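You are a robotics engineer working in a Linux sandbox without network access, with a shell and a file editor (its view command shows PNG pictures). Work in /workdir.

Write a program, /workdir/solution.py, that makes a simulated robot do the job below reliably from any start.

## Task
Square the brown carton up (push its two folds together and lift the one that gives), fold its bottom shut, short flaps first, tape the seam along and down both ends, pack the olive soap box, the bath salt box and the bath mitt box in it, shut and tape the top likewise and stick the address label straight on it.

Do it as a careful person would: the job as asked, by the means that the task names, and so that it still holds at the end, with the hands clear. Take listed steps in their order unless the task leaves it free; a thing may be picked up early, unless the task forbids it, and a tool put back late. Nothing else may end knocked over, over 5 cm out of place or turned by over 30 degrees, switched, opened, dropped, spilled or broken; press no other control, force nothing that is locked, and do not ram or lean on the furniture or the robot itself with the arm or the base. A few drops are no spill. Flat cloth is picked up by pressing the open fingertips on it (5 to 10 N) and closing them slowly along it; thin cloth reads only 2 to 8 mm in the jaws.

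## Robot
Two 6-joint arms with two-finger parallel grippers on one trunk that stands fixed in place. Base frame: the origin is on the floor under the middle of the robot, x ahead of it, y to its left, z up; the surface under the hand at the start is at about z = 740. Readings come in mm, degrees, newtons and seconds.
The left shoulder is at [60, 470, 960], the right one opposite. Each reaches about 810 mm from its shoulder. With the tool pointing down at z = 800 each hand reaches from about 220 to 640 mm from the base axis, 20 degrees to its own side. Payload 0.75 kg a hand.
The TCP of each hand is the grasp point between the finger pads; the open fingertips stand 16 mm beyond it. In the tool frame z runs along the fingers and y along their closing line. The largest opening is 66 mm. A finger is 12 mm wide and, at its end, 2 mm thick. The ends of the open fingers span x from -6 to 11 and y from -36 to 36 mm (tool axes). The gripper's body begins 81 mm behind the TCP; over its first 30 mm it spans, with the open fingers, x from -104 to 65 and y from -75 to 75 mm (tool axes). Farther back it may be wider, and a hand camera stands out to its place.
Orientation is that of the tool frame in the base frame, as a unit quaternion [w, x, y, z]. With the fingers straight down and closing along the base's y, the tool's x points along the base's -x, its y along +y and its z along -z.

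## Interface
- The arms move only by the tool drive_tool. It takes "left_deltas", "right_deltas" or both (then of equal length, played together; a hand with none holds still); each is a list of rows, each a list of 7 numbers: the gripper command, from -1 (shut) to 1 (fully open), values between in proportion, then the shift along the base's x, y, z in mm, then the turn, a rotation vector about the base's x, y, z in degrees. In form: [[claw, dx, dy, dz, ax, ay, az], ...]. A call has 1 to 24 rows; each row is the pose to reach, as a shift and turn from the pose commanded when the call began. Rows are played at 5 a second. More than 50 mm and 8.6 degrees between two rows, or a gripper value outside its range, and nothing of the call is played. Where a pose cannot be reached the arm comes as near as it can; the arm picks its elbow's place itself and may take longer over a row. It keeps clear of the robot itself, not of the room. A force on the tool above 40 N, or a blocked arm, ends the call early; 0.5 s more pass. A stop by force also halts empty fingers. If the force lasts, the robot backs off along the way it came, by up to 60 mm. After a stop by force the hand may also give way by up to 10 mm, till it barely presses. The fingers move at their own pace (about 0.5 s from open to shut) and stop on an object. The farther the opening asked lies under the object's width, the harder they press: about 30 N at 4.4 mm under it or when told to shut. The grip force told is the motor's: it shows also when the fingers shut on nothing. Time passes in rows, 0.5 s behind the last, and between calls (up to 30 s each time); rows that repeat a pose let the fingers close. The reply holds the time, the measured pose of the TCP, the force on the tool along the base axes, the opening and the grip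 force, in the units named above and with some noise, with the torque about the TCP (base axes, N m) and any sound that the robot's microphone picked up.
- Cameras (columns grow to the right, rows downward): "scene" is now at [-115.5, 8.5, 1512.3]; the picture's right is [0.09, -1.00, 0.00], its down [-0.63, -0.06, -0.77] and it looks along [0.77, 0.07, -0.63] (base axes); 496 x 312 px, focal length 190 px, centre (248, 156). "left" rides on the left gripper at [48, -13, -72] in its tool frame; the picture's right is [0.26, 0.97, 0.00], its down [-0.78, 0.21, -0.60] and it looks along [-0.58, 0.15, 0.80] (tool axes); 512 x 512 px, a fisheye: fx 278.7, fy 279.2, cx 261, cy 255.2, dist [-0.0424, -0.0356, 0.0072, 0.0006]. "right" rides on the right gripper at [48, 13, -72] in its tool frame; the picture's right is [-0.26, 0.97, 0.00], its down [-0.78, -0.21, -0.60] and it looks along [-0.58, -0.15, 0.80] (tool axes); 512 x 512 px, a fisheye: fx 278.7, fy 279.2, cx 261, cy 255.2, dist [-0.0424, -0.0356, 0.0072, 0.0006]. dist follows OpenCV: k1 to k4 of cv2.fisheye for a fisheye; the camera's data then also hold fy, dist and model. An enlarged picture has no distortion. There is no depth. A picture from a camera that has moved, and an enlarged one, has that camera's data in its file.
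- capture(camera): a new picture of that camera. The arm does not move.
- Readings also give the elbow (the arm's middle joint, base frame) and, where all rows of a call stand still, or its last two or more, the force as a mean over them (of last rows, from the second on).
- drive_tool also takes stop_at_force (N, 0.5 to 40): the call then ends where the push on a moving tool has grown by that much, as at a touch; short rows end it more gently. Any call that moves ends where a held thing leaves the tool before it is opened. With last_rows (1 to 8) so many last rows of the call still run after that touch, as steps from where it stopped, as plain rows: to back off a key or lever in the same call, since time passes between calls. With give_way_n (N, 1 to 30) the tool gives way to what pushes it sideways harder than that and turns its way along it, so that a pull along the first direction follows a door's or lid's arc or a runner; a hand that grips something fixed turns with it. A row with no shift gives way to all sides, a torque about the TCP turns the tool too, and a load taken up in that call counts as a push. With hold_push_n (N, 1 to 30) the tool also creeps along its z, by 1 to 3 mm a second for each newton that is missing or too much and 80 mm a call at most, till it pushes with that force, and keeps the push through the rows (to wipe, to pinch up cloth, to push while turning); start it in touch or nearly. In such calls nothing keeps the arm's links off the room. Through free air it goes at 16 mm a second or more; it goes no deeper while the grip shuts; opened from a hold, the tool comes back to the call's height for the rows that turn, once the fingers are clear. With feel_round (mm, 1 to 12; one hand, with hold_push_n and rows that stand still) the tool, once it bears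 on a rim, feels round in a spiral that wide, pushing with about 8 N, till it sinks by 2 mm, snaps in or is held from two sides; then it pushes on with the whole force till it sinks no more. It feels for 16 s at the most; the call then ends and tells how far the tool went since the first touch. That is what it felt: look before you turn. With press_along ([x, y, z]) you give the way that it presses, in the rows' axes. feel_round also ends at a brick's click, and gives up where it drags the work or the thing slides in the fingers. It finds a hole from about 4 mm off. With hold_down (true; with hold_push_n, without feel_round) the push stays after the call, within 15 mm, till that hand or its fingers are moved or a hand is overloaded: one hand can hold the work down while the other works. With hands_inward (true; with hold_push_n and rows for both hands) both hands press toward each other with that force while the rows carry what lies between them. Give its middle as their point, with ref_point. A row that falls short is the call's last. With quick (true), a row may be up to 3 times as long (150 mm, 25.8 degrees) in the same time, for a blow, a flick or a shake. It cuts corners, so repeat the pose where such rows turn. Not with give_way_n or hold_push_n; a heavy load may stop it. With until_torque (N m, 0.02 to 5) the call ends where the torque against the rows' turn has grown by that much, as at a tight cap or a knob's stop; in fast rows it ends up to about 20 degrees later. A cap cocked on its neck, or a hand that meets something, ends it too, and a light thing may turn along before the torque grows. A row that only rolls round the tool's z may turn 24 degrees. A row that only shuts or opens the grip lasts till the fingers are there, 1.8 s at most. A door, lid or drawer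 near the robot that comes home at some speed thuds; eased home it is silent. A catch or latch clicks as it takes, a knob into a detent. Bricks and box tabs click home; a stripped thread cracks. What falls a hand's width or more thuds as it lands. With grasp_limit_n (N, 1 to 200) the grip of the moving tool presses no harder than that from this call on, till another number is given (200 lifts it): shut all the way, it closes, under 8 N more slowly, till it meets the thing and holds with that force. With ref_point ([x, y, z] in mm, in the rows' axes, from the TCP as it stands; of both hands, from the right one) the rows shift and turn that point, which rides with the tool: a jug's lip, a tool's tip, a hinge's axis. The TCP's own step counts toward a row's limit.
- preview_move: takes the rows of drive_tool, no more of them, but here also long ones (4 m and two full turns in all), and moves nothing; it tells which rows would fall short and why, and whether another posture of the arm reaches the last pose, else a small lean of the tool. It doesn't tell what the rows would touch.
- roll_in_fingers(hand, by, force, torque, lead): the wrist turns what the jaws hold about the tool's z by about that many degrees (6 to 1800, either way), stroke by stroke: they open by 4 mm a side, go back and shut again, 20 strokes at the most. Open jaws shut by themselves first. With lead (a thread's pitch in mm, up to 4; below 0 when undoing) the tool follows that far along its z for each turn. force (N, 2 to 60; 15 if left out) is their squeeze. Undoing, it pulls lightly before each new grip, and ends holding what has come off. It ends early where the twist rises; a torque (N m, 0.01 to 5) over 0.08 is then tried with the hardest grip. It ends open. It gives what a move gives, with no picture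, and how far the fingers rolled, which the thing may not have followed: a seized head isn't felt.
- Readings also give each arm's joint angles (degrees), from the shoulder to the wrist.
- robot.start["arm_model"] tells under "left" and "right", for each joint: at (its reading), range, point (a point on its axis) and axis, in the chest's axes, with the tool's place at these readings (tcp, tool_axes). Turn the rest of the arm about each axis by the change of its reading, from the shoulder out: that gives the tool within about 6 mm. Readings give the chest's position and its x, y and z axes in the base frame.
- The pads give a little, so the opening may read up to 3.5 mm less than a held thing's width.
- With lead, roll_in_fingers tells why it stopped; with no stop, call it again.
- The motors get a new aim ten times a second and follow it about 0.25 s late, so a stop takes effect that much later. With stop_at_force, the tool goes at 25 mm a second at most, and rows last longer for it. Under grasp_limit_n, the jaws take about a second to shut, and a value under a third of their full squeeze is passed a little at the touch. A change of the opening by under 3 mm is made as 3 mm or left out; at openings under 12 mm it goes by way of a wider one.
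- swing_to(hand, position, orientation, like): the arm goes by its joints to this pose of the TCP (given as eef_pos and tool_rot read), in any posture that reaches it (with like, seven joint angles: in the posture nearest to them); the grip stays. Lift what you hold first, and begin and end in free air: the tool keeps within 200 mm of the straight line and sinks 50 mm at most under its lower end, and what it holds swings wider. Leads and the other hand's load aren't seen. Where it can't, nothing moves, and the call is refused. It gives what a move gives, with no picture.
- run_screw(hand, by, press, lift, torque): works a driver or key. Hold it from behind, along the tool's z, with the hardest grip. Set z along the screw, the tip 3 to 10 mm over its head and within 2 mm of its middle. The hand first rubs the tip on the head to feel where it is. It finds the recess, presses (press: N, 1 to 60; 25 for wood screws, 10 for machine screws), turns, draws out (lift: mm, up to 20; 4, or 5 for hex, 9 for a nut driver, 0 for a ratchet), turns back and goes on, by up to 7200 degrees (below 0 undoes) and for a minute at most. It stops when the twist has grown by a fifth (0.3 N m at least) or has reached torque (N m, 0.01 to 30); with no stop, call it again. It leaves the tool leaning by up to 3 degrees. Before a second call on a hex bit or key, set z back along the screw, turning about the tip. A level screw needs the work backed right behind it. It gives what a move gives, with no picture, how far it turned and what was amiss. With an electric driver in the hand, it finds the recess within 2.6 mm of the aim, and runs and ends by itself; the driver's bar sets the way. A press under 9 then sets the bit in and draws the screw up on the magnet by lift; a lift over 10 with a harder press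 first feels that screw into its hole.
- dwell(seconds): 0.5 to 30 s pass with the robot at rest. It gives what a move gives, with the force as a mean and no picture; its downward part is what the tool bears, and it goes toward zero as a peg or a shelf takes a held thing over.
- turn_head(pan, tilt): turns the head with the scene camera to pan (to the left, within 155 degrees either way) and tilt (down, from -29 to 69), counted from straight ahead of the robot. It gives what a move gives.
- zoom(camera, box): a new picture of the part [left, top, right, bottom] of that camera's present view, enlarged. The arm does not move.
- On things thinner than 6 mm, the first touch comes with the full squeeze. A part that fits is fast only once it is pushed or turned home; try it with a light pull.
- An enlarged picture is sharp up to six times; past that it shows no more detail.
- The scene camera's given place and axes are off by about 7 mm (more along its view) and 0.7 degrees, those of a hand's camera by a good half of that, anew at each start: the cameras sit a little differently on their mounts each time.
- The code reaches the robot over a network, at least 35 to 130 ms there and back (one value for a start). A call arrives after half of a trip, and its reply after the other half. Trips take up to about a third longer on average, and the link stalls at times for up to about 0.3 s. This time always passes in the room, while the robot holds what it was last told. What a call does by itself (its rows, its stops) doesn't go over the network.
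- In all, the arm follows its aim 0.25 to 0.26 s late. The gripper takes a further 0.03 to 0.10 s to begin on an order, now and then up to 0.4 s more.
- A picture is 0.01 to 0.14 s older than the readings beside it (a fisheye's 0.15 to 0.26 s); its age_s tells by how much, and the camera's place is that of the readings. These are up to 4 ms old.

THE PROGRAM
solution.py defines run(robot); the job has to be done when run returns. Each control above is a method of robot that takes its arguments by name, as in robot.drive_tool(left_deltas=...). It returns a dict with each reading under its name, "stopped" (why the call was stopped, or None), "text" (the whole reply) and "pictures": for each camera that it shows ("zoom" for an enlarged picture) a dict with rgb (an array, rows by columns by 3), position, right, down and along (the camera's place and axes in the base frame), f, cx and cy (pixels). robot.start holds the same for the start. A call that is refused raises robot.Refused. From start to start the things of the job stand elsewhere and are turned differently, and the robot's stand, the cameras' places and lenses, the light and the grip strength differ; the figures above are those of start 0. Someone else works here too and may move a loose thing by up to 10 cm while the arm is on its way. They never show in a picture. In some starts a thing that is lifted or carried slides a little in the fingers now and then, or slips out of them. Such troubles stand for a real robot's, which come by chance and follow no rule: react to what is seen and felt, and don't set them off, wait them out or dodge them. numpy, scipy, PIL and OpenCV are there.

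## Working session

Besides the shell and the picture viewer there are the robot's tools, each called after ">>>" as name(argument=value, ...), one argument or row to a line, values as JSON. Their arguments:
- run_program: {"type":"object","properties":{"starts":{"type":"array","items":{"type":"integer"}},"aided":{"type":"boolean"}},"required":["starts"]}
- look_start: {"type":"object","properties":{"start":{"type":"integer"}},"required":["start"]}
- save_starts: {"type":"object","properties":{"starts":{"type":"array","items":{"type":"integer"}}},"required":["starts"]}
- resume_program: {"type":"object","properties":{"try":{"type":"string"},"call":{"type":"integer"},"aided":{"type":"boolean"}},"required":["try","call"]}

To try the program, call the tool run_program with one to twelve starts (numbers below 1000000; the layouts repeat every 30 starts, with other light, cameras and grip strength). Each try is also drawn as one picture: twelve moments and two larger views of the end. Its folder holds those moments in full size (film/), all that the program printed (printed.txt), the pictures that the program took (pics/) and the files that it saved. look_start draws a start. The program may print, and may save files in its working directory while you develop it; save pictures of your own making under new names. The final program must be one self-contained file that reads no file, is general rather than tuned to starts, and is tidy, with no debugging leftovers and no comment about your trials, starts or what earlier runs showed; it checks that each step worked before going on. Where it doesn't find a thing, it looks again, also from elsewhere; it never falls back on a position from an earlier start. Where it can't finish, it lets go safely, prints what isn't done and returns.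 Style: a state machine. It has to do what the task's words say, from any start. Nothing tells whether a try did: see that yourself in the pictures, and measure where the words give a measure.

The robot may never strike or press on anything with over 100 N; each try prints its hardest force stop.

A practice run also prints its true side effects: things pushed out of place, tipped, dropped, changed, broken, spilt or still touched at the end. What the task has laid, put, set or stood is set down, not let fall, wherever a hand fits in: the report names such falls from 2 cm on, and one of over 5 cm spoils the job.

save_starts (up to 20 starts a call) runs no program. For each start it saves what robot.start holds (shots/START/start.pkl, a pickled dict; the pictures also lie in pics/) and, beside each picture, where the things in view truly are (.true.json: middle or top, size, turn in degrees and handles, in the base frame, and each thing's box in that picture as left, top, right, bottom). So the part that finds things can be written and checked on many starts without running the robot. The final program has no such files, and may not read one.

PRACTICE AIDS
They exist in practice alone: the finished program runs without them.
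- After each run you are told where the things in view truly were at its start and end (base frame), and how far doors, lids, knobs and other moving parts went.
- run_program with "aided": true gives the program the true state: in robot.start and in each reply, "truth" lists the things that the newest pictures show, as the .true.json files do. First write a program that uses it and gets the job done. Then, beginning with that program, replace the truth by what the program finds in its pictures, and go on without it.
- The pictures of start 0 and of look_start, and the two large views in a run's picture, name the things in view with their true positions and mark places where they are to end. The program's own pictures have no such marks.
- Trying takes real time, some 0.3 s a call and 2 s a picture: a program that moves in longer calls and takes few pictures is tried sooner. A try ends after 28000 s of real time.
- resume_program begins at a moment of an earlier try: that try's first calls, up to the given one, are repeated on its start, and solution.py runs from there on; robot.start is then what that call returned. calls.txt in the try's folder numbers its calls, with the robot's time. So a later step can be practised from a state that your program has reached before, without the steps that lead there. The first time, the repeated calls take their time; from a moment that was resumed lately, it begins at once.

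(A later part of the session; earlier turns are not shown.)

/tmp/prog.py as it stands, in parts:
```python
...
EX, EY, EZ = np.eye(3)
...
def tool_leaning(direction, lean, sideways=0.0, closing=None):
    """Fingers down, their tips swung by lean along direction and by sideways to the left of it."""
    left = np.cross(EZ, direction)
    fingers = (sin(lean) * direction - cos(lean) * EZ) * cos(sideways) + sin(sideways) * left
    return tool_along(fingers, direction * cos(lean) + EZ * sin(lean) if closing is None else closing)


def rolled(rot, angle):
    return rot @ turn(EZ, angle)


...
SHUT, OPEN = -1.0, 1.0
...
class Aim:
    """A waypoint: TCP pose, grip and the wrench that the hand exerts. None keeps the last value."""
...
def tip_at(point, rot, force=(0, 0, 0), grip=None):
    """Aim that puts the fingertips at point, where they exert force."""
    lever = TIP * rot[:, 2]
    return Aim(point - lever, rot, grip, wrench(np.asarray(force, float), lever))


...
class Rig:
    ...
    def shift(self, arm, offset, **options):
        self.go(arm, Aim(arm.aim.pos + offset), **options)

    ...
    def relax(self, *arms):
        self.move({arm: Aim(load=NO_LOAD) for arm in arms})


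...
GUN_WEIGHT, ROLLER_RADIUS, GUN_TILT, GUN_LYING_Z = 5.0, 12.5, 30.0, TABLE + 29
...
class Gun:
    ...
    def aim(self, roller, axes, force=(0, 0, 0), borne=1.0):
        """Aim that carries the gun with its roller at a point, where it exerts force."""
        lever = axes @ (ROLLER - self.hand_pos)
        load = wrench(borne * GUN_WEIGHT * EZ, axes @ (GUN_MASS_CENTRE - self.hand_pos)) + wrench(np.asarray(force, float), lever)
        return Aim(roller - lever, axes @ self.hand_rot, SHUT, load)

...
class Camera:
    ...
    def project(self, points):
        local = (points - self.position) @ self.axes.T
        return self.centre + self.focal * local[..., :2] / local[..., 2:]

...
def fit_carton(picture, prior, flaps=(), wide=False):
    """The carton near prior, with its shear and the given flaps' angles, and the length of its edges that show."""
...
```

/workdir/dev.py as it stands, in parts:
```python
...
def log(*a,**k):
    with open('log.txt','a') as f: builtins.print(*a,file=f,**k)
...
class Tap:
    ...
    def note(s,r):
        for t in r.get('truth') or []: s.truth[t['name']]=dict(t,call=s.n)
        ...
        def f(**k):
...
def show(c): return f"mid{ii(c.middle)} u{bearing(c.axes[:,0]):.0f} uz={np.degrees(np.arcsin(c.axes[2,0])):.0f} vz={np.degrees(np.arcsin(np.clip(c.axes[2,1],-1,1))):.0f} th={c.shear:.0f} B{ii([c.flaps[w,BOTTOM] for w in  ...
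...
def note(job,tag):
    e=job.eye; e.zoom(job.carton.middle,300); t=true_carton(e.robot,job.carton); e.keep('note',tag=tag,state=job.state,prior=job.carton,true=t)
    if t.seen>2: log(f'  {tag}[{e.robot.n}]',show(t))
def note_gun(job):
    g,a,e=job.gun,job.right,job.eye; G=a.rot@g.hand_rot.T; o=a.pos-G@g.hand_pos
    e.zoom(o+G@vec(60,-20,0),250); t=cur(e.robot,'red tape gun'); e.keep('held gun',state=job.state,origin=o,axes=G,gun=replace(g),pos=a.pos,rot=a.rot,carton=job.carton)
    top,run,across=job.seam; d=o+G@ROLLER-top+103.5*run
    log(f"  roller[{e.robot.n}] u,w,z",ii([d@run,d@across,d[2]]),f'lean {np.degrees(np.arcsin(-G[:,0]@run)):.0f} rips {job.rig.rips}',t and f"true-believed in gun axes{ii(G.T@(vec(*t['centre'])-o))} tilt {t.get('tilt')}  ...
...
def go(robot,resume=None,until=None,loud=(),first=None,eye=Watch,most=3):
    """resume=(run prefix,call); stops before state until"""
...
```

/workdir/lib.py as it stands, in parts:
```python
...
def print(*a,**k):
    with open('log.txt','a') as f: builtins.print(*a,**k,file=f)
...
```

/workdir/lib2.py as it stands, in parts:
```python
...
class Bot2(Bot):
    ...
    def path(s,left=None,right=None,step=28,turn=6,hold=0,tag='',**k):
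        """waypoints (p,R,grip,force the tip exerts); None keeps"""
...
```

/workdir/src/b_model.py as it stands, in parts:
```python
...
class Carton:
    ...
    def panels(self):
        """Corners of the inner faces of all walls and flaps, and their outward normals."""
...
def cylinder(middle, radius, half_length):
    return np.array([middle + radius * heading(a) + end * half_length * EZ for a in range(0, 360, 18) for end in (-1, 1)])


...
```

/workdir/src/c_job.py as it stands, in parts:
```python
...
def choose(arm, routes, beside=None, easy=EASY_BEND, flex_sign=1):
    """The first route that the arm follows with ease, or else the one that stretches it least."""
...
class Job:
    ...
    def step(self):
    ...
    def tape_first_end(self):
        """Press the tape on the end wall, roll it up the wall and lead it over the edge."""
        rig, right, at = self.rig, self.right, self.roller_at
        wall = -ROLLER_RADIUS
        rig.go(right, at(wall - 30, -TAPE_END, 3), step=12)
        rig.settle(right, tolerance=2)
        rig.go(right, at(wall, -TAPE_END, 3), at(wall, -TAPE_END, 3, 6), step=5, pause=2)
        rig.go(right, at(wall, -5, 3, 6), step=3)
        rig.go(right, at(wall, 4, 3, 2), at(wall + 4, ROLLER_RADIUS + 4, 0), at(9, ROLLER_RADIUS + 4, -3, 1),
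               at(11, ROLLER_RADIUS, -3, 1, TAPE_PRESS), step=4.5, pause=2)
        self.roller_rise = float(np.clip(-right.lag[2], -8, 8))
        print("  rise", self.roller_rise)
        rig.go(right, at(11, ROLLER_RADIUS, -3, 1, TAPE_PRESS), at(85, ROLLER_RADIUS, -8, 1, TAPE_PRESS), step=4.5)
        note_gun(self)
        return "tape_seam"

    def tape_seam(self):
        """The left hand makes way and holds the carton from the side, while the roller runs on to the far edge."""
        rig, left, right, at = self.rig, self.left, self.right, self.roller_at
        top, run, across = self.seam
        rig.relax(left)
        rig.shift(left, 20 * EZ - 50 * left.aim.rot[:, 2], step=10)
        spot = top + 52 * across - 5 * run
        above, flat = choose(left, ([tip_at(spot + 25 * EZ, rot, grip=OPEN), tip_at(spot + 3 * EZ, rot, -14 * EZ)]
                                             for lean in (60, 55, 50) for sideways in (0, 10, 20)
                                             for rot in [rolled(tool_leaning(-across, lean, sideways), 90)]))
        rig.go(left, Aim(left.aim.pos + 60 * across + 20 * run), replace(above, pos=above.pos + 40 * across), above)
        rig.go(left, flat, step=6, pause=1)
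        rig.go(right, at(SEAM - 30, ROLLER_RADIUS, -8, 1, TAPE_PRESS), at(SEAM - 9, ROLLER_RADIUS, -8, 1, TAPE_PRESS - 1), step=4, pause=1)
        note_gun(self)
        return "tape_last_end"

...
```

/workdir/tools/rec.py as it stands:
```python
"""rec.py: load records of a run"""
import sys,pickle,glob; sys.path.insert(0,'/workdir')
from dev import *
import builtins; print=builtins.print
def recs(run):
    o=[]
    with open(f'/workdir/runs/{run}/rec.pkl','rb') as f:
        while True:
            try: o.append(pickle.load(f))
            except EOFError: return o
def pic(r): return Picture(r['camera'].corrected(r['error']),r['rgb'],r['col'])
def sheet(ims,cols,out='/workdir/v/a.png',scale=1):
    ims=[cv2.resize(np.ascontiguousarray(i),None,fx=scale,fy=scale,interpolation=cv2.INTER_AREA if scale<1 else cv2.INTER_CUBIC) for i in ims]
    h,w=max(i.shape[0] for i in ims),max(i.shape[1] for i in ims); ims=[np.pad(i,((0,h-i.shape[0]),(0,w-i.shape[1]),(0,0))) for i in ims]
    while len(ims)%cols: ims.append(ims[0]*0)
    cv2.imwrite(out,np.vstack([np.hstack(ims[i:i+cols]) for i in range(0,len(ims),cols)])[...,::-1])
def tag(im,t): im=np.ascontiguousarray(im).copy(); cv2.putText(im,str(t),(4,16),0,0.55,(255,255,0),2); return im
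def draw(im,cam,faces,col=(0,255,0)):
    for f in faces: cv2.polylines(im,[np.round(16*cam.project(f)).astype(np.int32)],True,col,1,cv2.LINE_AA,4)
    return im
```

View /workdir/v/a.png

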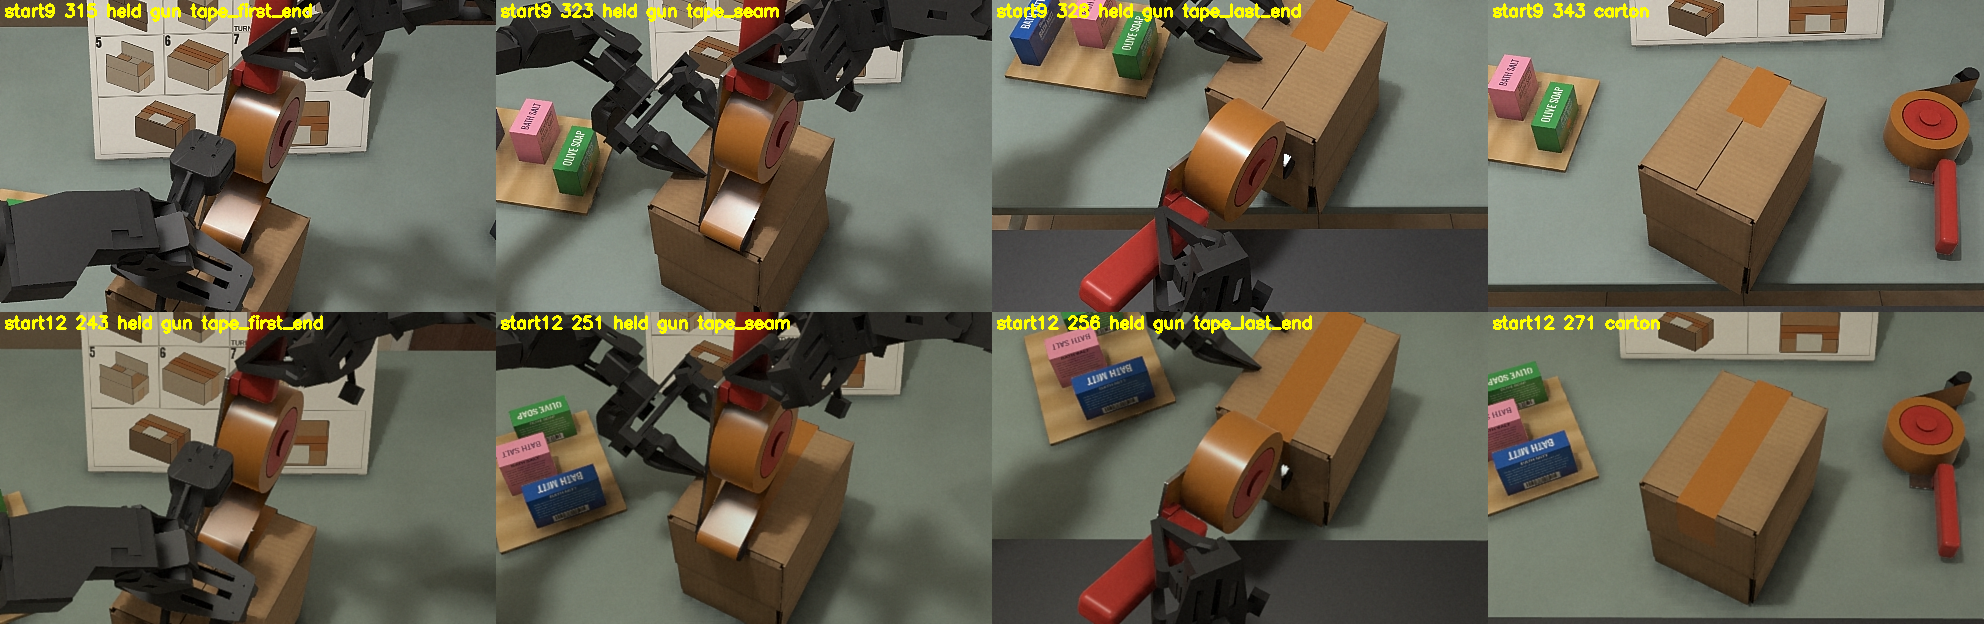

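```bash
cd /workdir; cat > solution.py <<'E'
from dev import *
def run(robot):
    job=go(robot,('077_start9',315),until='tape_seam'); self=job; job.rig.robot.loud=True
    rig, left, right, at = self.rig, self.left, self.right, self.roller_at
    top, run, across = self.seam
    rig.relax(left)
    rig.shift(left, 20 * EZ - 50 * left.aim.rot[:, 2], step=10)
    note_gun(job)
    spot = top + 52 * across - 5 * run
    above, flat = choose(left, ([tip_at(spot + 25 * EZ, rot, grip=OPEN), tip_at(spot + 3 * EZ, rot, -14 * EZ)]
                                         for lean in (60, 55, 50) for sideways in (0, 10, 20)
                                         for rot in [rolled(tool_leaning(-across, lean, sideways), 90)]))
    rig.go(left, Aim(left.aim.pos + 60 * across + 20 * run), replace(above, pos=above.pos + 40 * across), above)
    note_gun(job)
    rig.go(left, flat, step=6, pause=1)
    note_gun(job); note(job,'flaps')
    def roll(u,F=8,lean=-8):
        log('roll',u,F,lean); rig.go(right, at(u, ROLLER_RADIUS, lean, 1, F), step=4); note_gun(job)
    roll(105); roll(125); note(job,'flaps')
    if rig.rips==5:
        roll(125,13); roll(145,13)
    if rig.rips==5:
        log('left off'); rig.relax(left); rig.shift(left,15*EZ); note(job,'flaps'); roll(160,8)
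    if rig.rips==5:
        roll(60,8); roll(110,8); roll(140,8)
    roll(195); note(job,'flaps')
    job.state='tape_last_end'; job.step(); job.step(); note_gun(job)
E
echo ok
```

```text
ok
```

>>> resume_program(
  try="077_start9",
  call=315,
  aided=true,
)

```text
start 9: the program crashed; ended at 507 s after 0 calls; force stops 1, the hardest at 43 N; side effects: parcel back bottom is still touched; parcel gun is still touched; picture: runs/078_start9/film.png
truly, at the start (base frame, mm): olive soap box middle [493.0, 191.0, 776.0], turned -11.0 degrees; brown carton inside top [414.0, -46.0, 813.0], turned -72.0 degrees; bath salt box middle [547.0, 260.0, 781.0], turned -11.0 degrees; bath mitt box middle [527.0, 344.0, 779.0], turned -11.0 degrees; address label middle [462.0, -558.0, 815.0], turned -67.0 degrees; brown carton back bottom flap middle [417.0, -192.0, 751.0], turned to 0.0 degrees (shut 90.0, open 0.0); brown carton front bottom flap middle [374.0, -59.0, 742.0], turned to 0.0 degrees (shut 90.0, open 0.0); brown carton left bottom flap middle [369.0, -29.0, 748.0], turned to 0.0 degrees (shut 90.0, open 0.0); brown carton back wall middle [497.0, -166.0, 751.0], turned to 178.0 degrees (shut 90.0, open 0.0); brown carton left wall middle [445.0, -4.0, 748.0], turned to 2.0 degrees (shut 90.0, open 0.0); red tape gun middle [433.0, -336.0, 769.0], turned -14.0 degrees; brown carton back top flap middle [577.0, -141.0, 751.0], turned to 0.0 degrees (shut 90.0, open 0.0); brown carton left top flap middle [521.0, 20.0, 748.0], turned to 0.0 degrees (shut 90.0, open 0.0); brown carton front top flap middle [534.0, -8.0, 742.0], turned to 0.0 degrees (shut 90.0, open 0.0)
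truly, at the end (base frame, mm): brown carton middle [323.0, -124.0, 859.0], turned -28.0 degrees; olive soap box middle [493.0, 191.0, 776.0], turned -11.0 degrees; brown carton inside top [356.0, -61.0, 901.0], turned -28.0 degrees; bath salt box middle [547.0, 260.0, 781.0], turned -11.0 degrees; bath mitt box middle [527.0, 344.0, 779.0], turned -11.0 degrees; address label middle [462.0, -558.0, 815.0], turned -67.0 degrees; brown carton left bottom flap middle [299.0, -32.0, 903.0], turned to 90.0 degrees (shut 90.0, open 0.0); brown carton front bottom flap middle [339.0, -92.0, 907.0], turned to 90.4 degrees (shut 90.0, open 0.0); brown carton back bottom flap middle [377.0, -31.0, 907.0], turned to 90.3 degrees (shut 90.0, open 0.0); brown carton left wall middle [268.0, -14.0, 859.0], turned to 88.0 degrees (shut 90.0, open 0.0); red tape gun middle [429.0, -106.0, 1055.0], turned 144.0 degrees; brown carton back wall middle [394.0, 1.0, 859.0], turned to 92.0 degrees (shut 90.0, open 0.0); brown carton right bottom flap middle [417.0, -91.0, 903.0], turned to 90.0 degrees (shut 90.0, open 0.0); brown carton left top flap middle [268.0, -14.0, 779.0], turned to -0.2 degrees (shut 90.0, open 0.0); brown carton front top flap middle [323.0, -123.0, 775.0], turned to 1.5 degrees (shut 90.0, open 0.0); brown carton back top flap middle [392.0, -2.0, 775.0], turned to 5.7 degrees (shut 90.0, open 0.0)
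truly, parts that move: brown carton back bottom flap turns from 90 (shut) to 0 (open) degrees: 0 at the start, -82.1 to 90.3 on the way, 90.3 at the end; brown carton front bottom flap turns from 90 (shut) to 0 (open) degrees: 0 at the start, -0.6 to 90.8 on the way, 90.4 at the end; brown carton left bottom flap turns from 90 (shut) to 0 (open) degrees: 0 at the start, 0 to 124.5 on the way, 90 at the end; brown carton back wall turns from 90 (shut) to 0 (open) degrees: 178 at the start, 45 to 178 on the way, 92 at the end; brown carton left wall turns from 90 (shut) to 0 (open) degrees: 2 at the start, 2 to 135 on the way, 88 at the end; brown carton back top flap turns from 90 (shut) to 0 (open) degrees: 0 at the start, -0.1 to 19.1 on the way, 5.7 at the end; brown carton left top flap turns from 90 (shut) to 0 (open) degrees: 0 at the start, -0.3 to 0 on the way, -0.2 at the end; brown carton front top flap turns from 90 (shut) to 0 (open) degrees: 0 at the start, -3.9 to 4.6 on the way, 1.5 at the end
Traceback (most recent call last):
  File "solution.py", line 1, in <module>
    from dev import *
ModuleNotFoundError: No module named 'dev'
```

```bash
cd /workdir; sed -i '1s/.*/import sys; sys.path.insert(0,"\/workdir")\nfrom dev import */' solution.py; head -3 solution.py
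```

```text
import sys; sys.path.insert(0,"/workdir")
from dev import *
def run(robot):
```

>>> resume_program(
  try="077_start9",
  call=315,
  aided=true,
)

```text
start 9: the program ran to its end; ended at 550 s after 26 calls; force stops 0; side effects: parcel back bottom is still touched; parcel gun is still touched; picture: runs/079_start9/film.png
truly, at the start (base frame, mm): olive soap box middle [493.0, 191.0, 776.0], turned -11.0 degrees; brown carton inside top [414.0, -46.0, 813.0], turned -72.0 degrees; bath salt box middle [547.0, 260.0, 781.0], turned -11.0 degrees; bath mitt box middle [527.0, 344.0, 779.0], turned -11.0 degrees; address label middle [462.0, -558.0, 815.0], turned -67.0 degrees; brown carton back bottom flap middle [417.0, -192.0, 751.0], turned to 0.0 degrees (shut 90.0, open 0.0); brown carton front bottom flap middle [374.0, -59.0, 742.0], turned to 0.0 degrees (shut 90.0, open 0.0); brown carton left bottom flap middle [369.0, -29.0, 748.0], turned to 0.0 degrees (shut 90.0, open 0.0); brown carton back wall middle [497.0, -166.0, 751.0], turned to 178.0 degrees (shut 90.0, open 0.0); brown carton left wall middle [445.0, -4.0, 748.0], turned to 2.0 degrees (shut 90.0, open 0.0); red tape gun middle [433.0, -336.0, 769.0], turned -14.0 degrees; brown carton back top flap middle [577.0, -141.0, 751.0], turned to 0.0 degrees (shut 90.0, open 0.0); brown carton left top flap middle [521.0, 20.0, 748.0], turned to 0.0 degrees (shut 90.0, open 0.0); brown carton front top flap middle [534.0, -8.0, 742.0], turned to 0.0 degrees (shut 90.0, open 0.0)
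truly, at the end (base frame, mm): brown carton middle [333.0, -107.0, 859.0], turned -28.0 degrees; olive soap box middle [493.0, 191.0, 776.0], turned -11.0 degrees; brown carton inside top [367.0, -43.0, 899.0], turned -28.0 degrees; bath salt box middle [547.0, 260.0, 781.0], turned -11.0 degrees; bath mitt box middle [527.0, 344.0, 779.0], turned -11.0 degrees; address label middle [462.0, -558.0, 815.0], turned -67.0 degrees; brown carton back bottom flap middle [388.0, -13.0, 904.0], turned to 90.3 degrees (shut 90.0, open 0.0); brown carton back wall middle [404.0, 18.0, 855.0], turned to 92.0 degrees (shut 90.0, open 0.0); brown carton left bottom flap middle [310.0, -14.0, 901.0], turned to 90.0 degrees (shut 90.0, open 0.0); brown carton right bottom flap middle [428.0, -74.0, 901.0], turned to 90.0 degrees (shut 90.0, open 0.0); brown carton front bottom flap middle [350.0, -75.0, 906.0], turned to 90.3 degrees (shut 90.0, open 0.0); red tape gun middle [528.0, -158.0, 1079.0], turned -3.0 degrees; brown carton left wall middle [278.0, 3.0, 857.0], turned to 88.0 degrees (shut 90.0, open 0.0); brown carton right wall middle [458.0, -92.0, 857.0], turned to 88.0 degrees (shut 90.0, open 0.0); brown carton left top flap middle [277.0, 1.0, 777.0], turned to -1.0 degrees (shut 90.0, open 0.0); brown carton front top flap middle [330.0, -112.0, 775.0], turned to -5.7 degrees (shut 90.0, open 0.0)
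truly, parts that move: brown carton back bottom flap turns from 90 (shut) to 0 (open) degrees: 0 at the start, 0 to 90.3 on the way, 90.3 at the end; brown carton front bottom flap turns from 90 (shut) to 0 (open) degrees: 0 at the start, 0 to 90.4 on the way, 90.3 at the end; brown carton left bottom flap turns from 90 (shut) to 0 (open) degrees: 0 at the start, 0 to 90 on the way, 90 at the end; brown carton back wall turns from 90 (shut) to 0 (open) degrees: 178 at the start, 92 to 178 on the way, 92 at the end; brown carton left wall turns from 90 (shut) to 0 (open) degrees: 2 at the start, 2 to 88 on the way, 88 at the end; brown carton back top flap turns from 90 (shut) to 0 (open) degrees: 0 at the start, 0 to 0 on the way, 0 at the end; brown carton left top flap turns from 90 (shut) to 0 (open) degrees: 0 at the start, -1 to 0 on the way, -1 at the end; brown carton front top flap turns from 90 (shut) to 0 (open) degrees: 0 at the start, -12.1 to 1.5 on the way, -5.7 at the end
```

```bash
cd /workdir; cut -c1-170 runs/079_start9/log.txt
```

```text
== tape_seam @315
[316] drive L p(310,-36,930) e[-0.8 -3.3  5.3] F(1,-2,-4) w65.9 
[317] drive L p(291,-21,989) e[ 2.  -1.   1.2] F(0,-2,-5) w65.9 
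  roller[318] u,w,z (82,-8,16) lean -7 rips 5 true-believed in gun axes(0,-3,-3) tilt 91 w21.7
[319] drive L p(404,28,936) e[11.5 32.4 -5.5] F(1,0,3) w65.9 
[320] drive L p(383,-5,935) e[-10.   -0.1  -7.1] F(-7,6,2) w65.9 
  roller[321] u,w,z (82,-8,16) lean -7 rips 5 true-believed in gun axes(0,-2,-3) tilt 91 w21.7
[322] drive L p(385,-1,912) e[-8.4  4.2 -8. ] F(-6,4,24) w65.9 heard: rip
  roller[323] u,w,z (84,-8,15) lean -7 rips 6 true-believed in gun axes(0,-3,-3) tilt 91 w21.7
  flaps[324] mid(362,-54,858) u-28 uz=0 vz=-90 th=88 B(90,90,90,90) T(-4,0,0,0)
roll 105 8 -8
[325] drive R p(406,-84,1119) e[-3.6  3.   2.6] F(8,4,7) w21.7 
  roller[326] u,w,z (102,-6,14) lean -7 rips 6 true-believed in gun axes(0,-2,-3) tilt 91 w21.7
roll 125 8 -8
[327] drive R p(388,-75,1120) e[-4.4  2.3  3.7] F(8,4,5) w21.7 
  roller[328] u,w,z (122,-7,14) lean -7 rips 6 true-believed in gun axes(0,-2,-3) tilt 91 w21.7
  flaps[329] mid(367,-45,856) u-28 uz=0 vz=-89 th=88 B(90,90,90,90) T(-12,0,0,0)
roll 195 8 -8
[330] drive R p(326,-42,1122) e[-5.   1.6  5.6] F(6,5,7) w21.7 heard: snap
  roller[331] u,w,z (193,-7,15) lean -7 rips 6 true-believed in gun axes(1,-3,-2) tilt 91 w21.7
  flaps[332] mid(367,-45,856) u-28 uz=0 vz=-89 th=88 B(90,90,90,90) T(-12,0,0,0)
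[333] drive R p(132,70,1086) e[ 44.5 -25.3  89.2] F(2,-10,-4) w21.7 
[334] drive R p(77,103,1013) e[-10.2   8.4  16.3] F(-1,1,0) w21.7 
[335] drive R p(102,91,1006) e[-1.2  5.1  9.2] F(-9,14,-6) w22.6 heard: rip
[336] drive R p(103,92,984) e[-0.1  6.5 15.6] F(-7,4,0) w22.8 
  roller[337] u,w,z (209,1,-31) lean 70 rips 7 true-believed in gun axes(-1,-9,1) tilt 92 w22.8
[338] drive R p(222,18,1152) e[-19.8  10.8 -18.4] F(0,3,-8) w21.9 
[339] drive R p(240,8,1177) e[-2.1  1.4  5.9] F(0,3,-9) w21.9 
[340] drive R p(508,-141,1144) e[-5.8  5.2  6.1] F(-9,-5,-8) w21.7 heard: snap
  roller[341] u,w,z (-58,-5,31) lean 5 rips 7 true-believed in gun axes(1,-2,-4) tilt 92 w21.7
```

```bash
cd /workdir; cat > /tmp/s.py <<'E'
import sys; sys.path.insert(0,'/workdir/tools')
from rec import *
ims=[]
for run in ('077_start9','077_start12','077_start59','077_start1'):
    rs=[r for r in recs(run) if r['kind']=='held gun' and r['state']=='take_gun'][:2]
    for r in rs:
        p=pic(r); im=r['rgb'].copy()
        for s in (HUB_SHAPE,ROLL_SHAPE,HANDLE_SHAPE,cylinder(ROLLER,12.5,25)):
            cv2.polylines(im,[cv2.convexHull(np.round(16*p.camera.project(r['origin']+s@r['axes'].T)).astype(np.int32))],True,(0,255,0),1,cv2.LINE_AA,4)
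        ims.append(tag(im,f"{run[4:]} {r['call']}"))
print(len(ims)); sheet(ims,4)
E
python /tmp/s.py
```

```text
7
```

View /workdir/v/a.png

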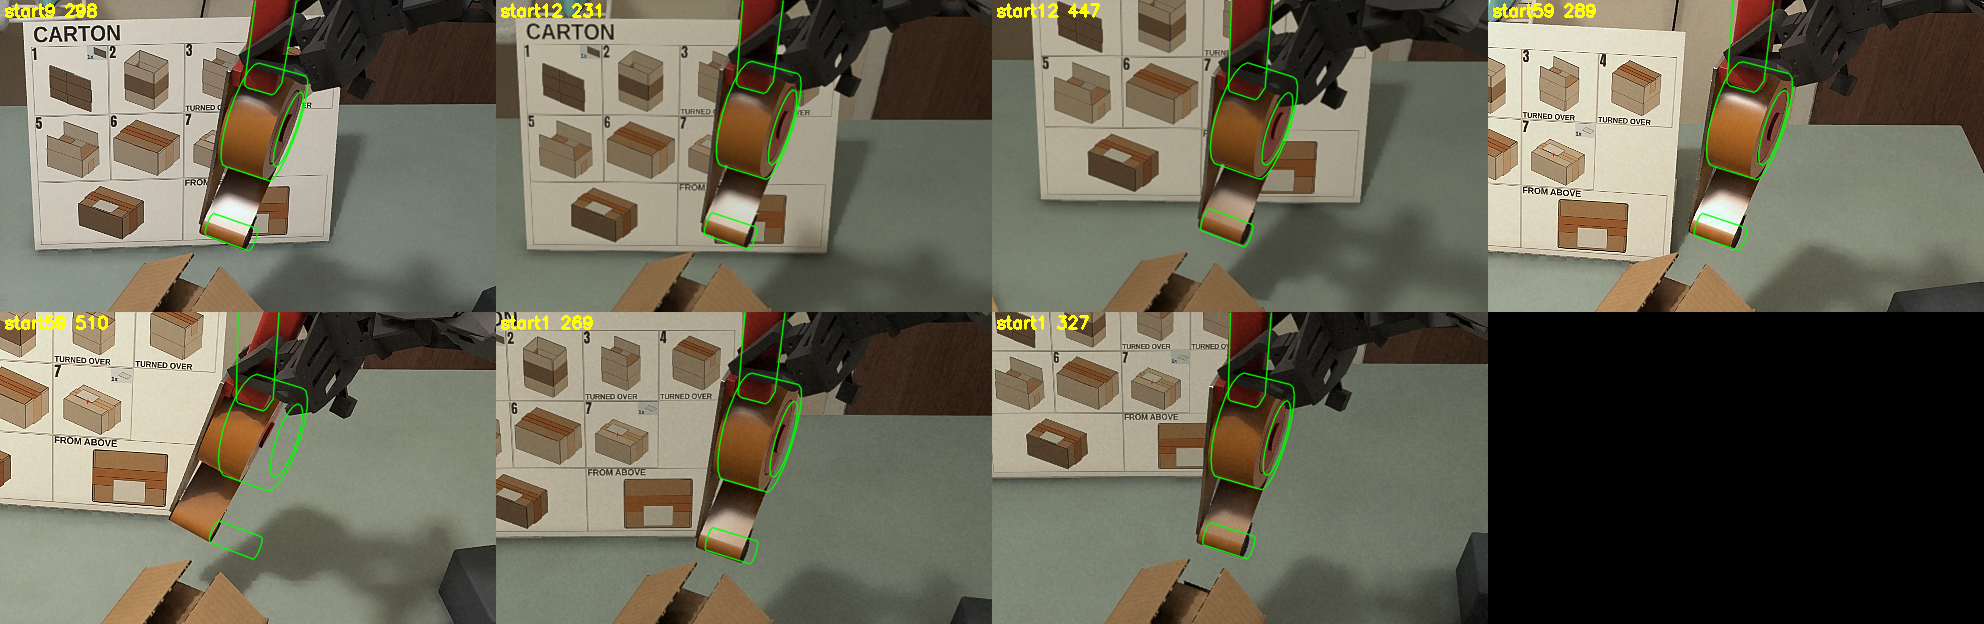

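```bash
cd /workdir; cat > /tmp/s.py <<'E'
import sys; sys.path.insert(0,'/workdir/tools')
from rec import *
ims=[]
for run in ('077_start1','077_start9','077_start38','077_start54','077_start12','077_start59'):
    rs=recs(run)
    for i,r in enumerate(rs):
        if r['kind']=='carton' and r['found'] is None and i and rs[i-1].get('found',1) is not None:
            p=pic(r); c,e=fit_carton(p,r['prior'],r['flaps'])
            print(run,r['call'],round(e),show(c))
            ims.append(tag(draw(r['rgb'].copy(),p.camera,c.panels()[0]),f"{run[4:]} {r['call']} {e:.0f}"))
print(len(ims)); sheet(ims[:8],4)
E
python /tmp/s.py
```

```text
077_start1 205 234 mid(388,-21,859) u-29 uz=0 vz=-90 th=79 B(0,110,-39,110) T(0,0,0,0)
077_start1 345 670 mid(298,14,859) u-22 uz=0 vz=-90 th=88 B(90,90,90,90) T(0,0,0,0)
077_start1 391 430 mid(292,15,859) u-17 uz=0 vz=-90 th=90 B(90,87,90,87) T(0,0,0,0)
077_start9 478 234 mid(379,-14,790) u-26 uz=0 vz=90 th=101 B(93,90,93,90) T(0,110,0,110)
077_start9 519 286 mid(386,-14,790) u-31 uz=0 vz=90 th=102 B(93,90,93,90) T(3,110,3,110)
077_start38 184 780 mid(456,-52,750) u-90 uz=0 vz=0 th=5 B(0,0,-39,0) T(0,0,0,0)
077_start38 229 979 mid(455,-46,752) u-88 uz=0 vz=0 th=7 B(0,0,-33,0) T(0,0,0,0)
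7
```

View /workdir/v/a.png

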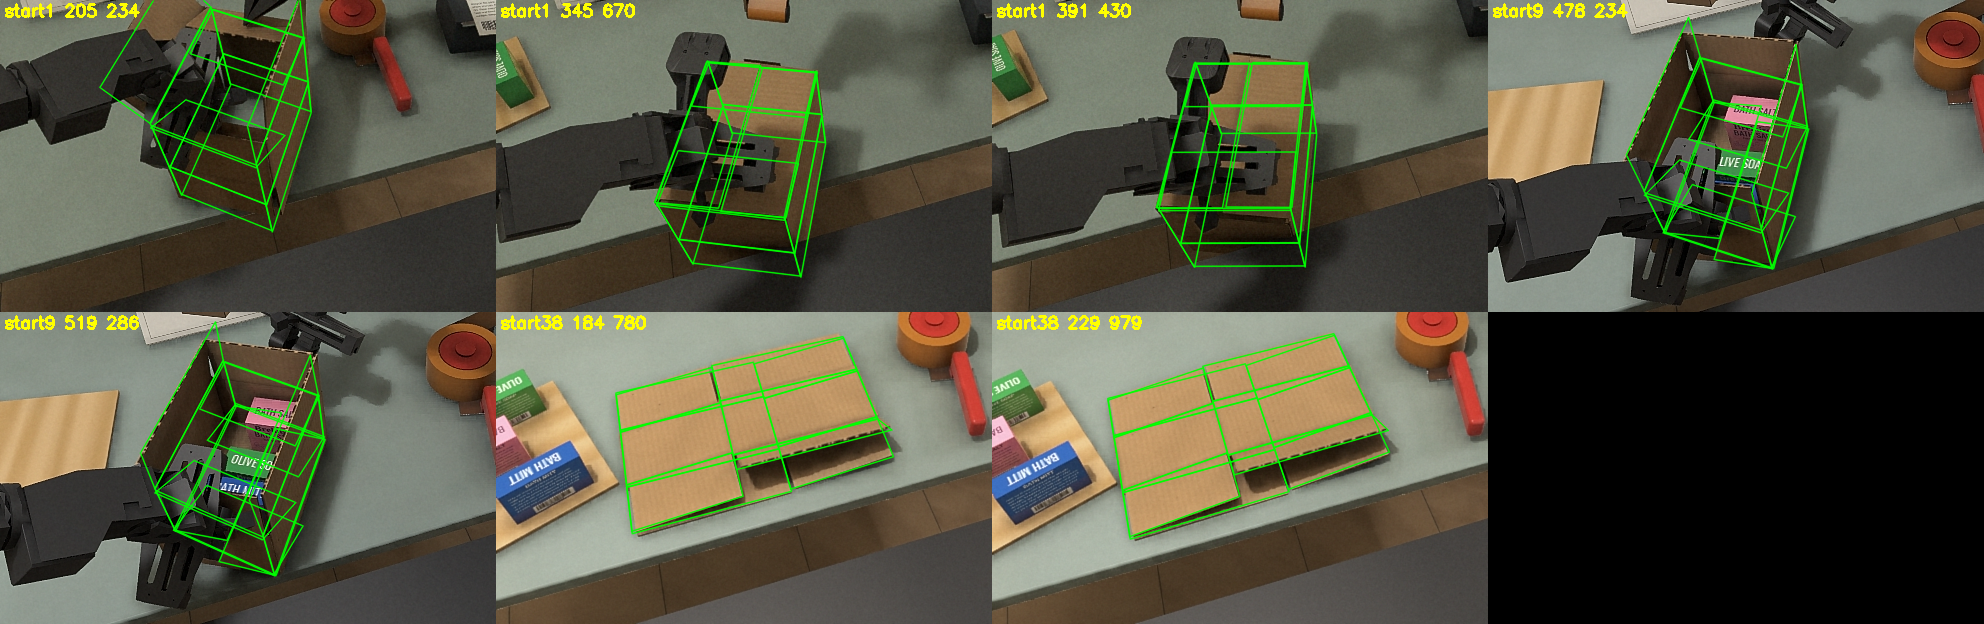

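```bash
cd /workdir; awk '/== stand_up/{p=1} /== take_gun/{p=0} /== pack @4[2-9]/{p=1} p' runs/077_start9/log.txt | cut -c1-200 | grep -v "box\[" ; cat > /tmp/s.py <<'E'
import sys; sys.path.insert(0,'/workdir/tools')
from rec import *
ims=[]
for run,calls in (('077_start1',range(190,206)),('077_start9',range(460,479))):
    for r in recs(run):
        if r['call'] in calls: ims.append(tag(r['rgb'],f"{run[4:]} {r['call']}"))
print(len(ims)); sheet(ims[:8],4)
E
python /tmp/s.py; ls runs/077_start9/pics | sed -n '1p;$p'; ls runs/077_start9/pics | grep -E "^4[67]" | grep png | tr '\n' ' '
```

```text
== stand_up @179
  look[182] mid(457,-38,814) u-89 uz=0 vz=0 th=90 B(0,0,-42,0) T(0,0,0,0)  ERR(3,3,0) yaw-1 th-2 {(1, -1): 9}
  carried[187] mid(351,-53,894) u-30 uz=-1 vz=-86 th=90 B(0,-9,-46,0) T(0,0,0,0)
  look[192] mid(353,-58,859) u-30 uz=0 vz=-90 th=86 B(0,0,-42,0) T(0,0,0,0)  err(-1,2,0) yaw-0 tilt90
== place_carton @192
== fold_short_flaps @192
  short [29, 38] 10 53 19
  look[195] mid(356,-58,859) u-30 uz=0 vz=-90 th=88 B(0,0,-42,0) T(0,0,0,0)  ERR(5,-1,0) yaw-0 th-0 {(1, -1): 9}
  wide[200] mid(358,-57,859) u-25 uz=0 vz=-90 th=84 B(0,110,-42,110) T(0,0,0,0)  ERR(-1,-1,0) yaw1 th-3 {(1, -1): -11, (3, -1): -14}
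  look[200] mid(358,-57,859) u-25 uz=0 vz=-90 th=84 B(0,110,-42,110) T(0,0,0,0)  ERR(-1,-1,0) yaw1 th-3 {(1, -1): -11, (3, -1): -14}
  folded[203] mid(359,-57,859) u-26 uz=-0 vz=-90 th=87 B(-1,116,-42,109) T(0,0,0,0)
  over[206] mid(362,-59,859) u-26 uz=-0 vz=-90 th=87 B(-1,114,-42,108) T(0,0,1,0)
  held[209] mid(362,-59,859) u-26 uz=0 vz=-90 th=87 B(0,68,-42,108) T(0,0,1,0)
  look[210] mid(364,-59,859) u-27 uz=0 vz=-90 th=86 B(0,100,-42,100) T(0,0,0,0)  ERR(1,0,0) yaw-2 th-2 {(1, -1): 32, (3, -1): -8}
== fold_near_flap @210
  edge [ 0.5  1.2 -0. ]
[218] drive R p(399,-103,986) e[ 3.4 13.3 62. ] F(1,-1,4) w0.0 stopped in row 24 (right hand): the force on the tool passed its limit at 42 N (the readings are from after the stop); the commanded pose
  near -8.21943618140756
  wide[224] mid(387,-19,859) u-14 uz=0 vz=-90 th=86 B(0,100,-42,100) T(0,0,0,0)  ERR(4,0,0) yaw-1 th-2 {(1, -1): 33, (2, 1): -8}
  look[224] mid(387,-19,859) u-14 uz=0 vz=-90 th=86 B(0,100,-42,100) T(0,0,0,0)  ERR(4,0,0) yaw-1 th-2 {(1, -1): 33, (2, 1): -8}
== fold_near_flap @224
!! fold near flap: the work is out of the right arm's reach
== recover @224
== review_flaps @229
  wide[231] mid(381,-18,859) u-13 uz=0 vz=-90 th=86 B(3,65,-45,65) T(0,0,0,0)  err(-2,1,0) yaw-0 tilt90
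== place_carton @231
  look[234] mid(382,-18,859) u-13 uz=0 vz=-90 th=86 B(3,65,-45,65) T(0,0,0,0)  ERR(1,0,0) yaw-0 th-1 {(2, 1): -8, (3, -1): -13}
  carried[238] mid(357,-56,861) u-30 uz=-1 vz=-89 th=88 B(3,67,-45,76) T(0,0,7,0)
  look[243] mid(357,-57,859) u-30 uz=0 vz=-90 th=85 B(3,65,-45,65) T(0,0,0,0)  err(-4,2,0) yaw0 tilt90
== place_carton @243
== fold_short_flaps @243
  short [40, 40] 11 61 20
!! fold short flaps: a move was stopped (it found no way there; nothing moved)
== recover @243
== review_flaps @244
  wide[246] mid(359,-56,859) u-29 uz=0 vz=-90 th=86 B(0,65,-39,65) T(0,0,0,0)  err(0,2,0) yaw1 tilt90
== place_carton @246
== fold_short_flaps @246
  short [41, 41] 11 57 19
  look[249] mid(360,-55,859) u-30 uz=0 vz=-90 th=85 B(0,65,-39,65) T(0,0,0,0)  ERR(2,2,0) yaw-0 th-3 {(2, 1): -7, (3, -1): -11}
  look[252] mid(360,-56,859) u-30 uz=0 vz=-90 th=84 B(0,110,-39,110) T(0,0,0,0)  ERR(2,2,0) yaw-1 th-3 {(1, -1): -10, (2, 1): -7, (3, -1): -12}
  folded[255] mid(358,-58,859) u-29 uz=0 vz=-90 th=88 B(3,115,-42,106) T(0,0,0,0)
  over[258] mid(358,-59,859) u-29 uz=-0 vz=-90 th=87 B(3,115,-42,105) T(0,0,7,0)
  held[261] mid(358,-59,859) u-29 uz=-0 vz=-90 th=87 B(3,92,-42,105) T(0,0,7,0)
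  look[262] mid(361,-57,859) u-30 uz=0 vz=-90 th=85 B(0,100,-39,100) T(0,0,0,0)  ERR(3,1,0) yaw-1 th-2 {(1, -1): 8, (2, 1): -7}
== fold_near_flap @262
  edge [-0.7 -0.7 -0.7]
  near 3.3315452091161433
  look[273] mid(358,-60,859) u-30 uz=0 vz=-90 th=86 B(88,90,-42,90) T(0,0,0,0)  ERR(1,1,0) yaw-0 th-1 
== fold_far_flap @273
  shut[280] mid(356,-61,859) u-30 uz=-0 vz=-90 th=87 B(90,90,90,90) T(2,0,4,0)
  look[286] mid(356,-60,859) u-30 uz=0 vz=-90 th=87 B(54,90,51,90) T(0,0,0,0)  err(-1,1,0) yaw-0 tilt90
== pack @433
  set down 9.137455077158279 29.1
  look[462] mid(359,9,790) u-27 uz=0 vz=90 th=90 B(93,90,93,90) T(0,0,0,0)  err(65,126,0) yaw1 tilt90
== place_carton @462
== fold_short_flaps @462
  short [38, 38] 24 51 24
  look[465] mid(361,9,790) u-29 uz=0 vz=90 th=89 B(93,90,93,90) T(0,0,0,0)  ERR(-1,-2,-1) yaw-58 th1 
!! fold short flaps: the carton is not to be seen
== recover @478
== review_flaps @483
  wide[487] mid(323,34,790) u-27 uz=0 vz=90 th=92 B(93,90,93,90) T(3,0,3,0)  err(64,126,0) yaw1 tilt90
== place_carton @487
  wide[492] mid(322,32,790) u-29 uz=0 vz=90 th=92 B(93,90,93,90) T(3,0,3,0)  ERR(-3,-3,-1) yaw179 th3 
  look[492] mid(322,32,790) u-29 uz=0 vz=90 th=92 B(93,90,93,90) T(3,0,3,0)  ERR(-3,-3,-1) yaw179 th3 
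  carried[496] mid(359,13,791) u30 uz=1 vz=89 th=88 B(90,90,90,90) T(0,1,3,1)
  look[501] mid(358,10,790) u-29 uz=0 vz=90 th=90 B(93,90,93,90) T(3,0,3,0)  err(68,125,0) yaw1 tilt90
== place_carton @501
== fold_short_flaps @501
  short [21, 30] 16 52 24
  wide[506] mid(358,10,790) u-28 uz=0 vz=90 th=92 B(93,90,93,90) T(3,0,3,0)  ERR(0,-2,-1) yaw-178 th3 
  look[506] mid(358,10,790) u-28 uz=0 vz=90 th=92 B(93,90,93,90) T(3,0,3,0)  ERR(0,-2,-1) yaw-178 th3 
!! fold short flaps: the carton is not to be seen
== recover @519
8
000_left.json
569_zoom.png
475_zoom.png 
```

```bash
cd /workdir; cat > /tmp/s.py <<'E'
import sys; sys.path.insert(0,'/workdir/tools')
from rec import *
import glob,re
fs=sorted(glob.glob('/workdir/runs/077_start9/pics/*.png')); print([f.split('/')[-1][:3] for f in fs if '44'<f.split('/')[-1][:2]<'52'])
ims=[]
for run,calls in (('077_start1',range(190,206)),('077_start9',range(463,488))):
    for r in recs(run):
        if r['call'] in calls and r['kind']!='wide': ims.append(tag(r['rgb'],f"{run[4:]} {r['call']}"))
print(len(ims)); sheet(ims[:6],3,scale=1.3)
E
python /tmp/s.py; sed -n 463,483p runs/077_start9/calls.txt | tr '\n' ';'; cat runs/077_start9/printed.txt | tail -5
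```

```text
['450', '451', '455', '456', '475', '480', '482', '483', '484', '487', '488', '504', '510', '512', '515', '518', '519']
6
463 760.0 s swing_to;464 762.2 s swing_to;465 762.3 s zoom;466 763.8 s drive_tool;467 769.0 s drive_tool;468 769.1 s zoom;469 769.2 s zoom;470 769.4 s zoom;471 770.8 s turn_head;472 770.8 s capture;473 770.9 s zoom;474 771.1 s zoom;475 772.7 s turn_head;476 772.8 s capture;477 772.8 s zoom;478 773.0 s zoom;479 774.1 s drive_tool;480 778.1 s drive_tool;481 781.7 s drive_tool;482 784.7 s swing_to;483 786.9 s swing_to;
```

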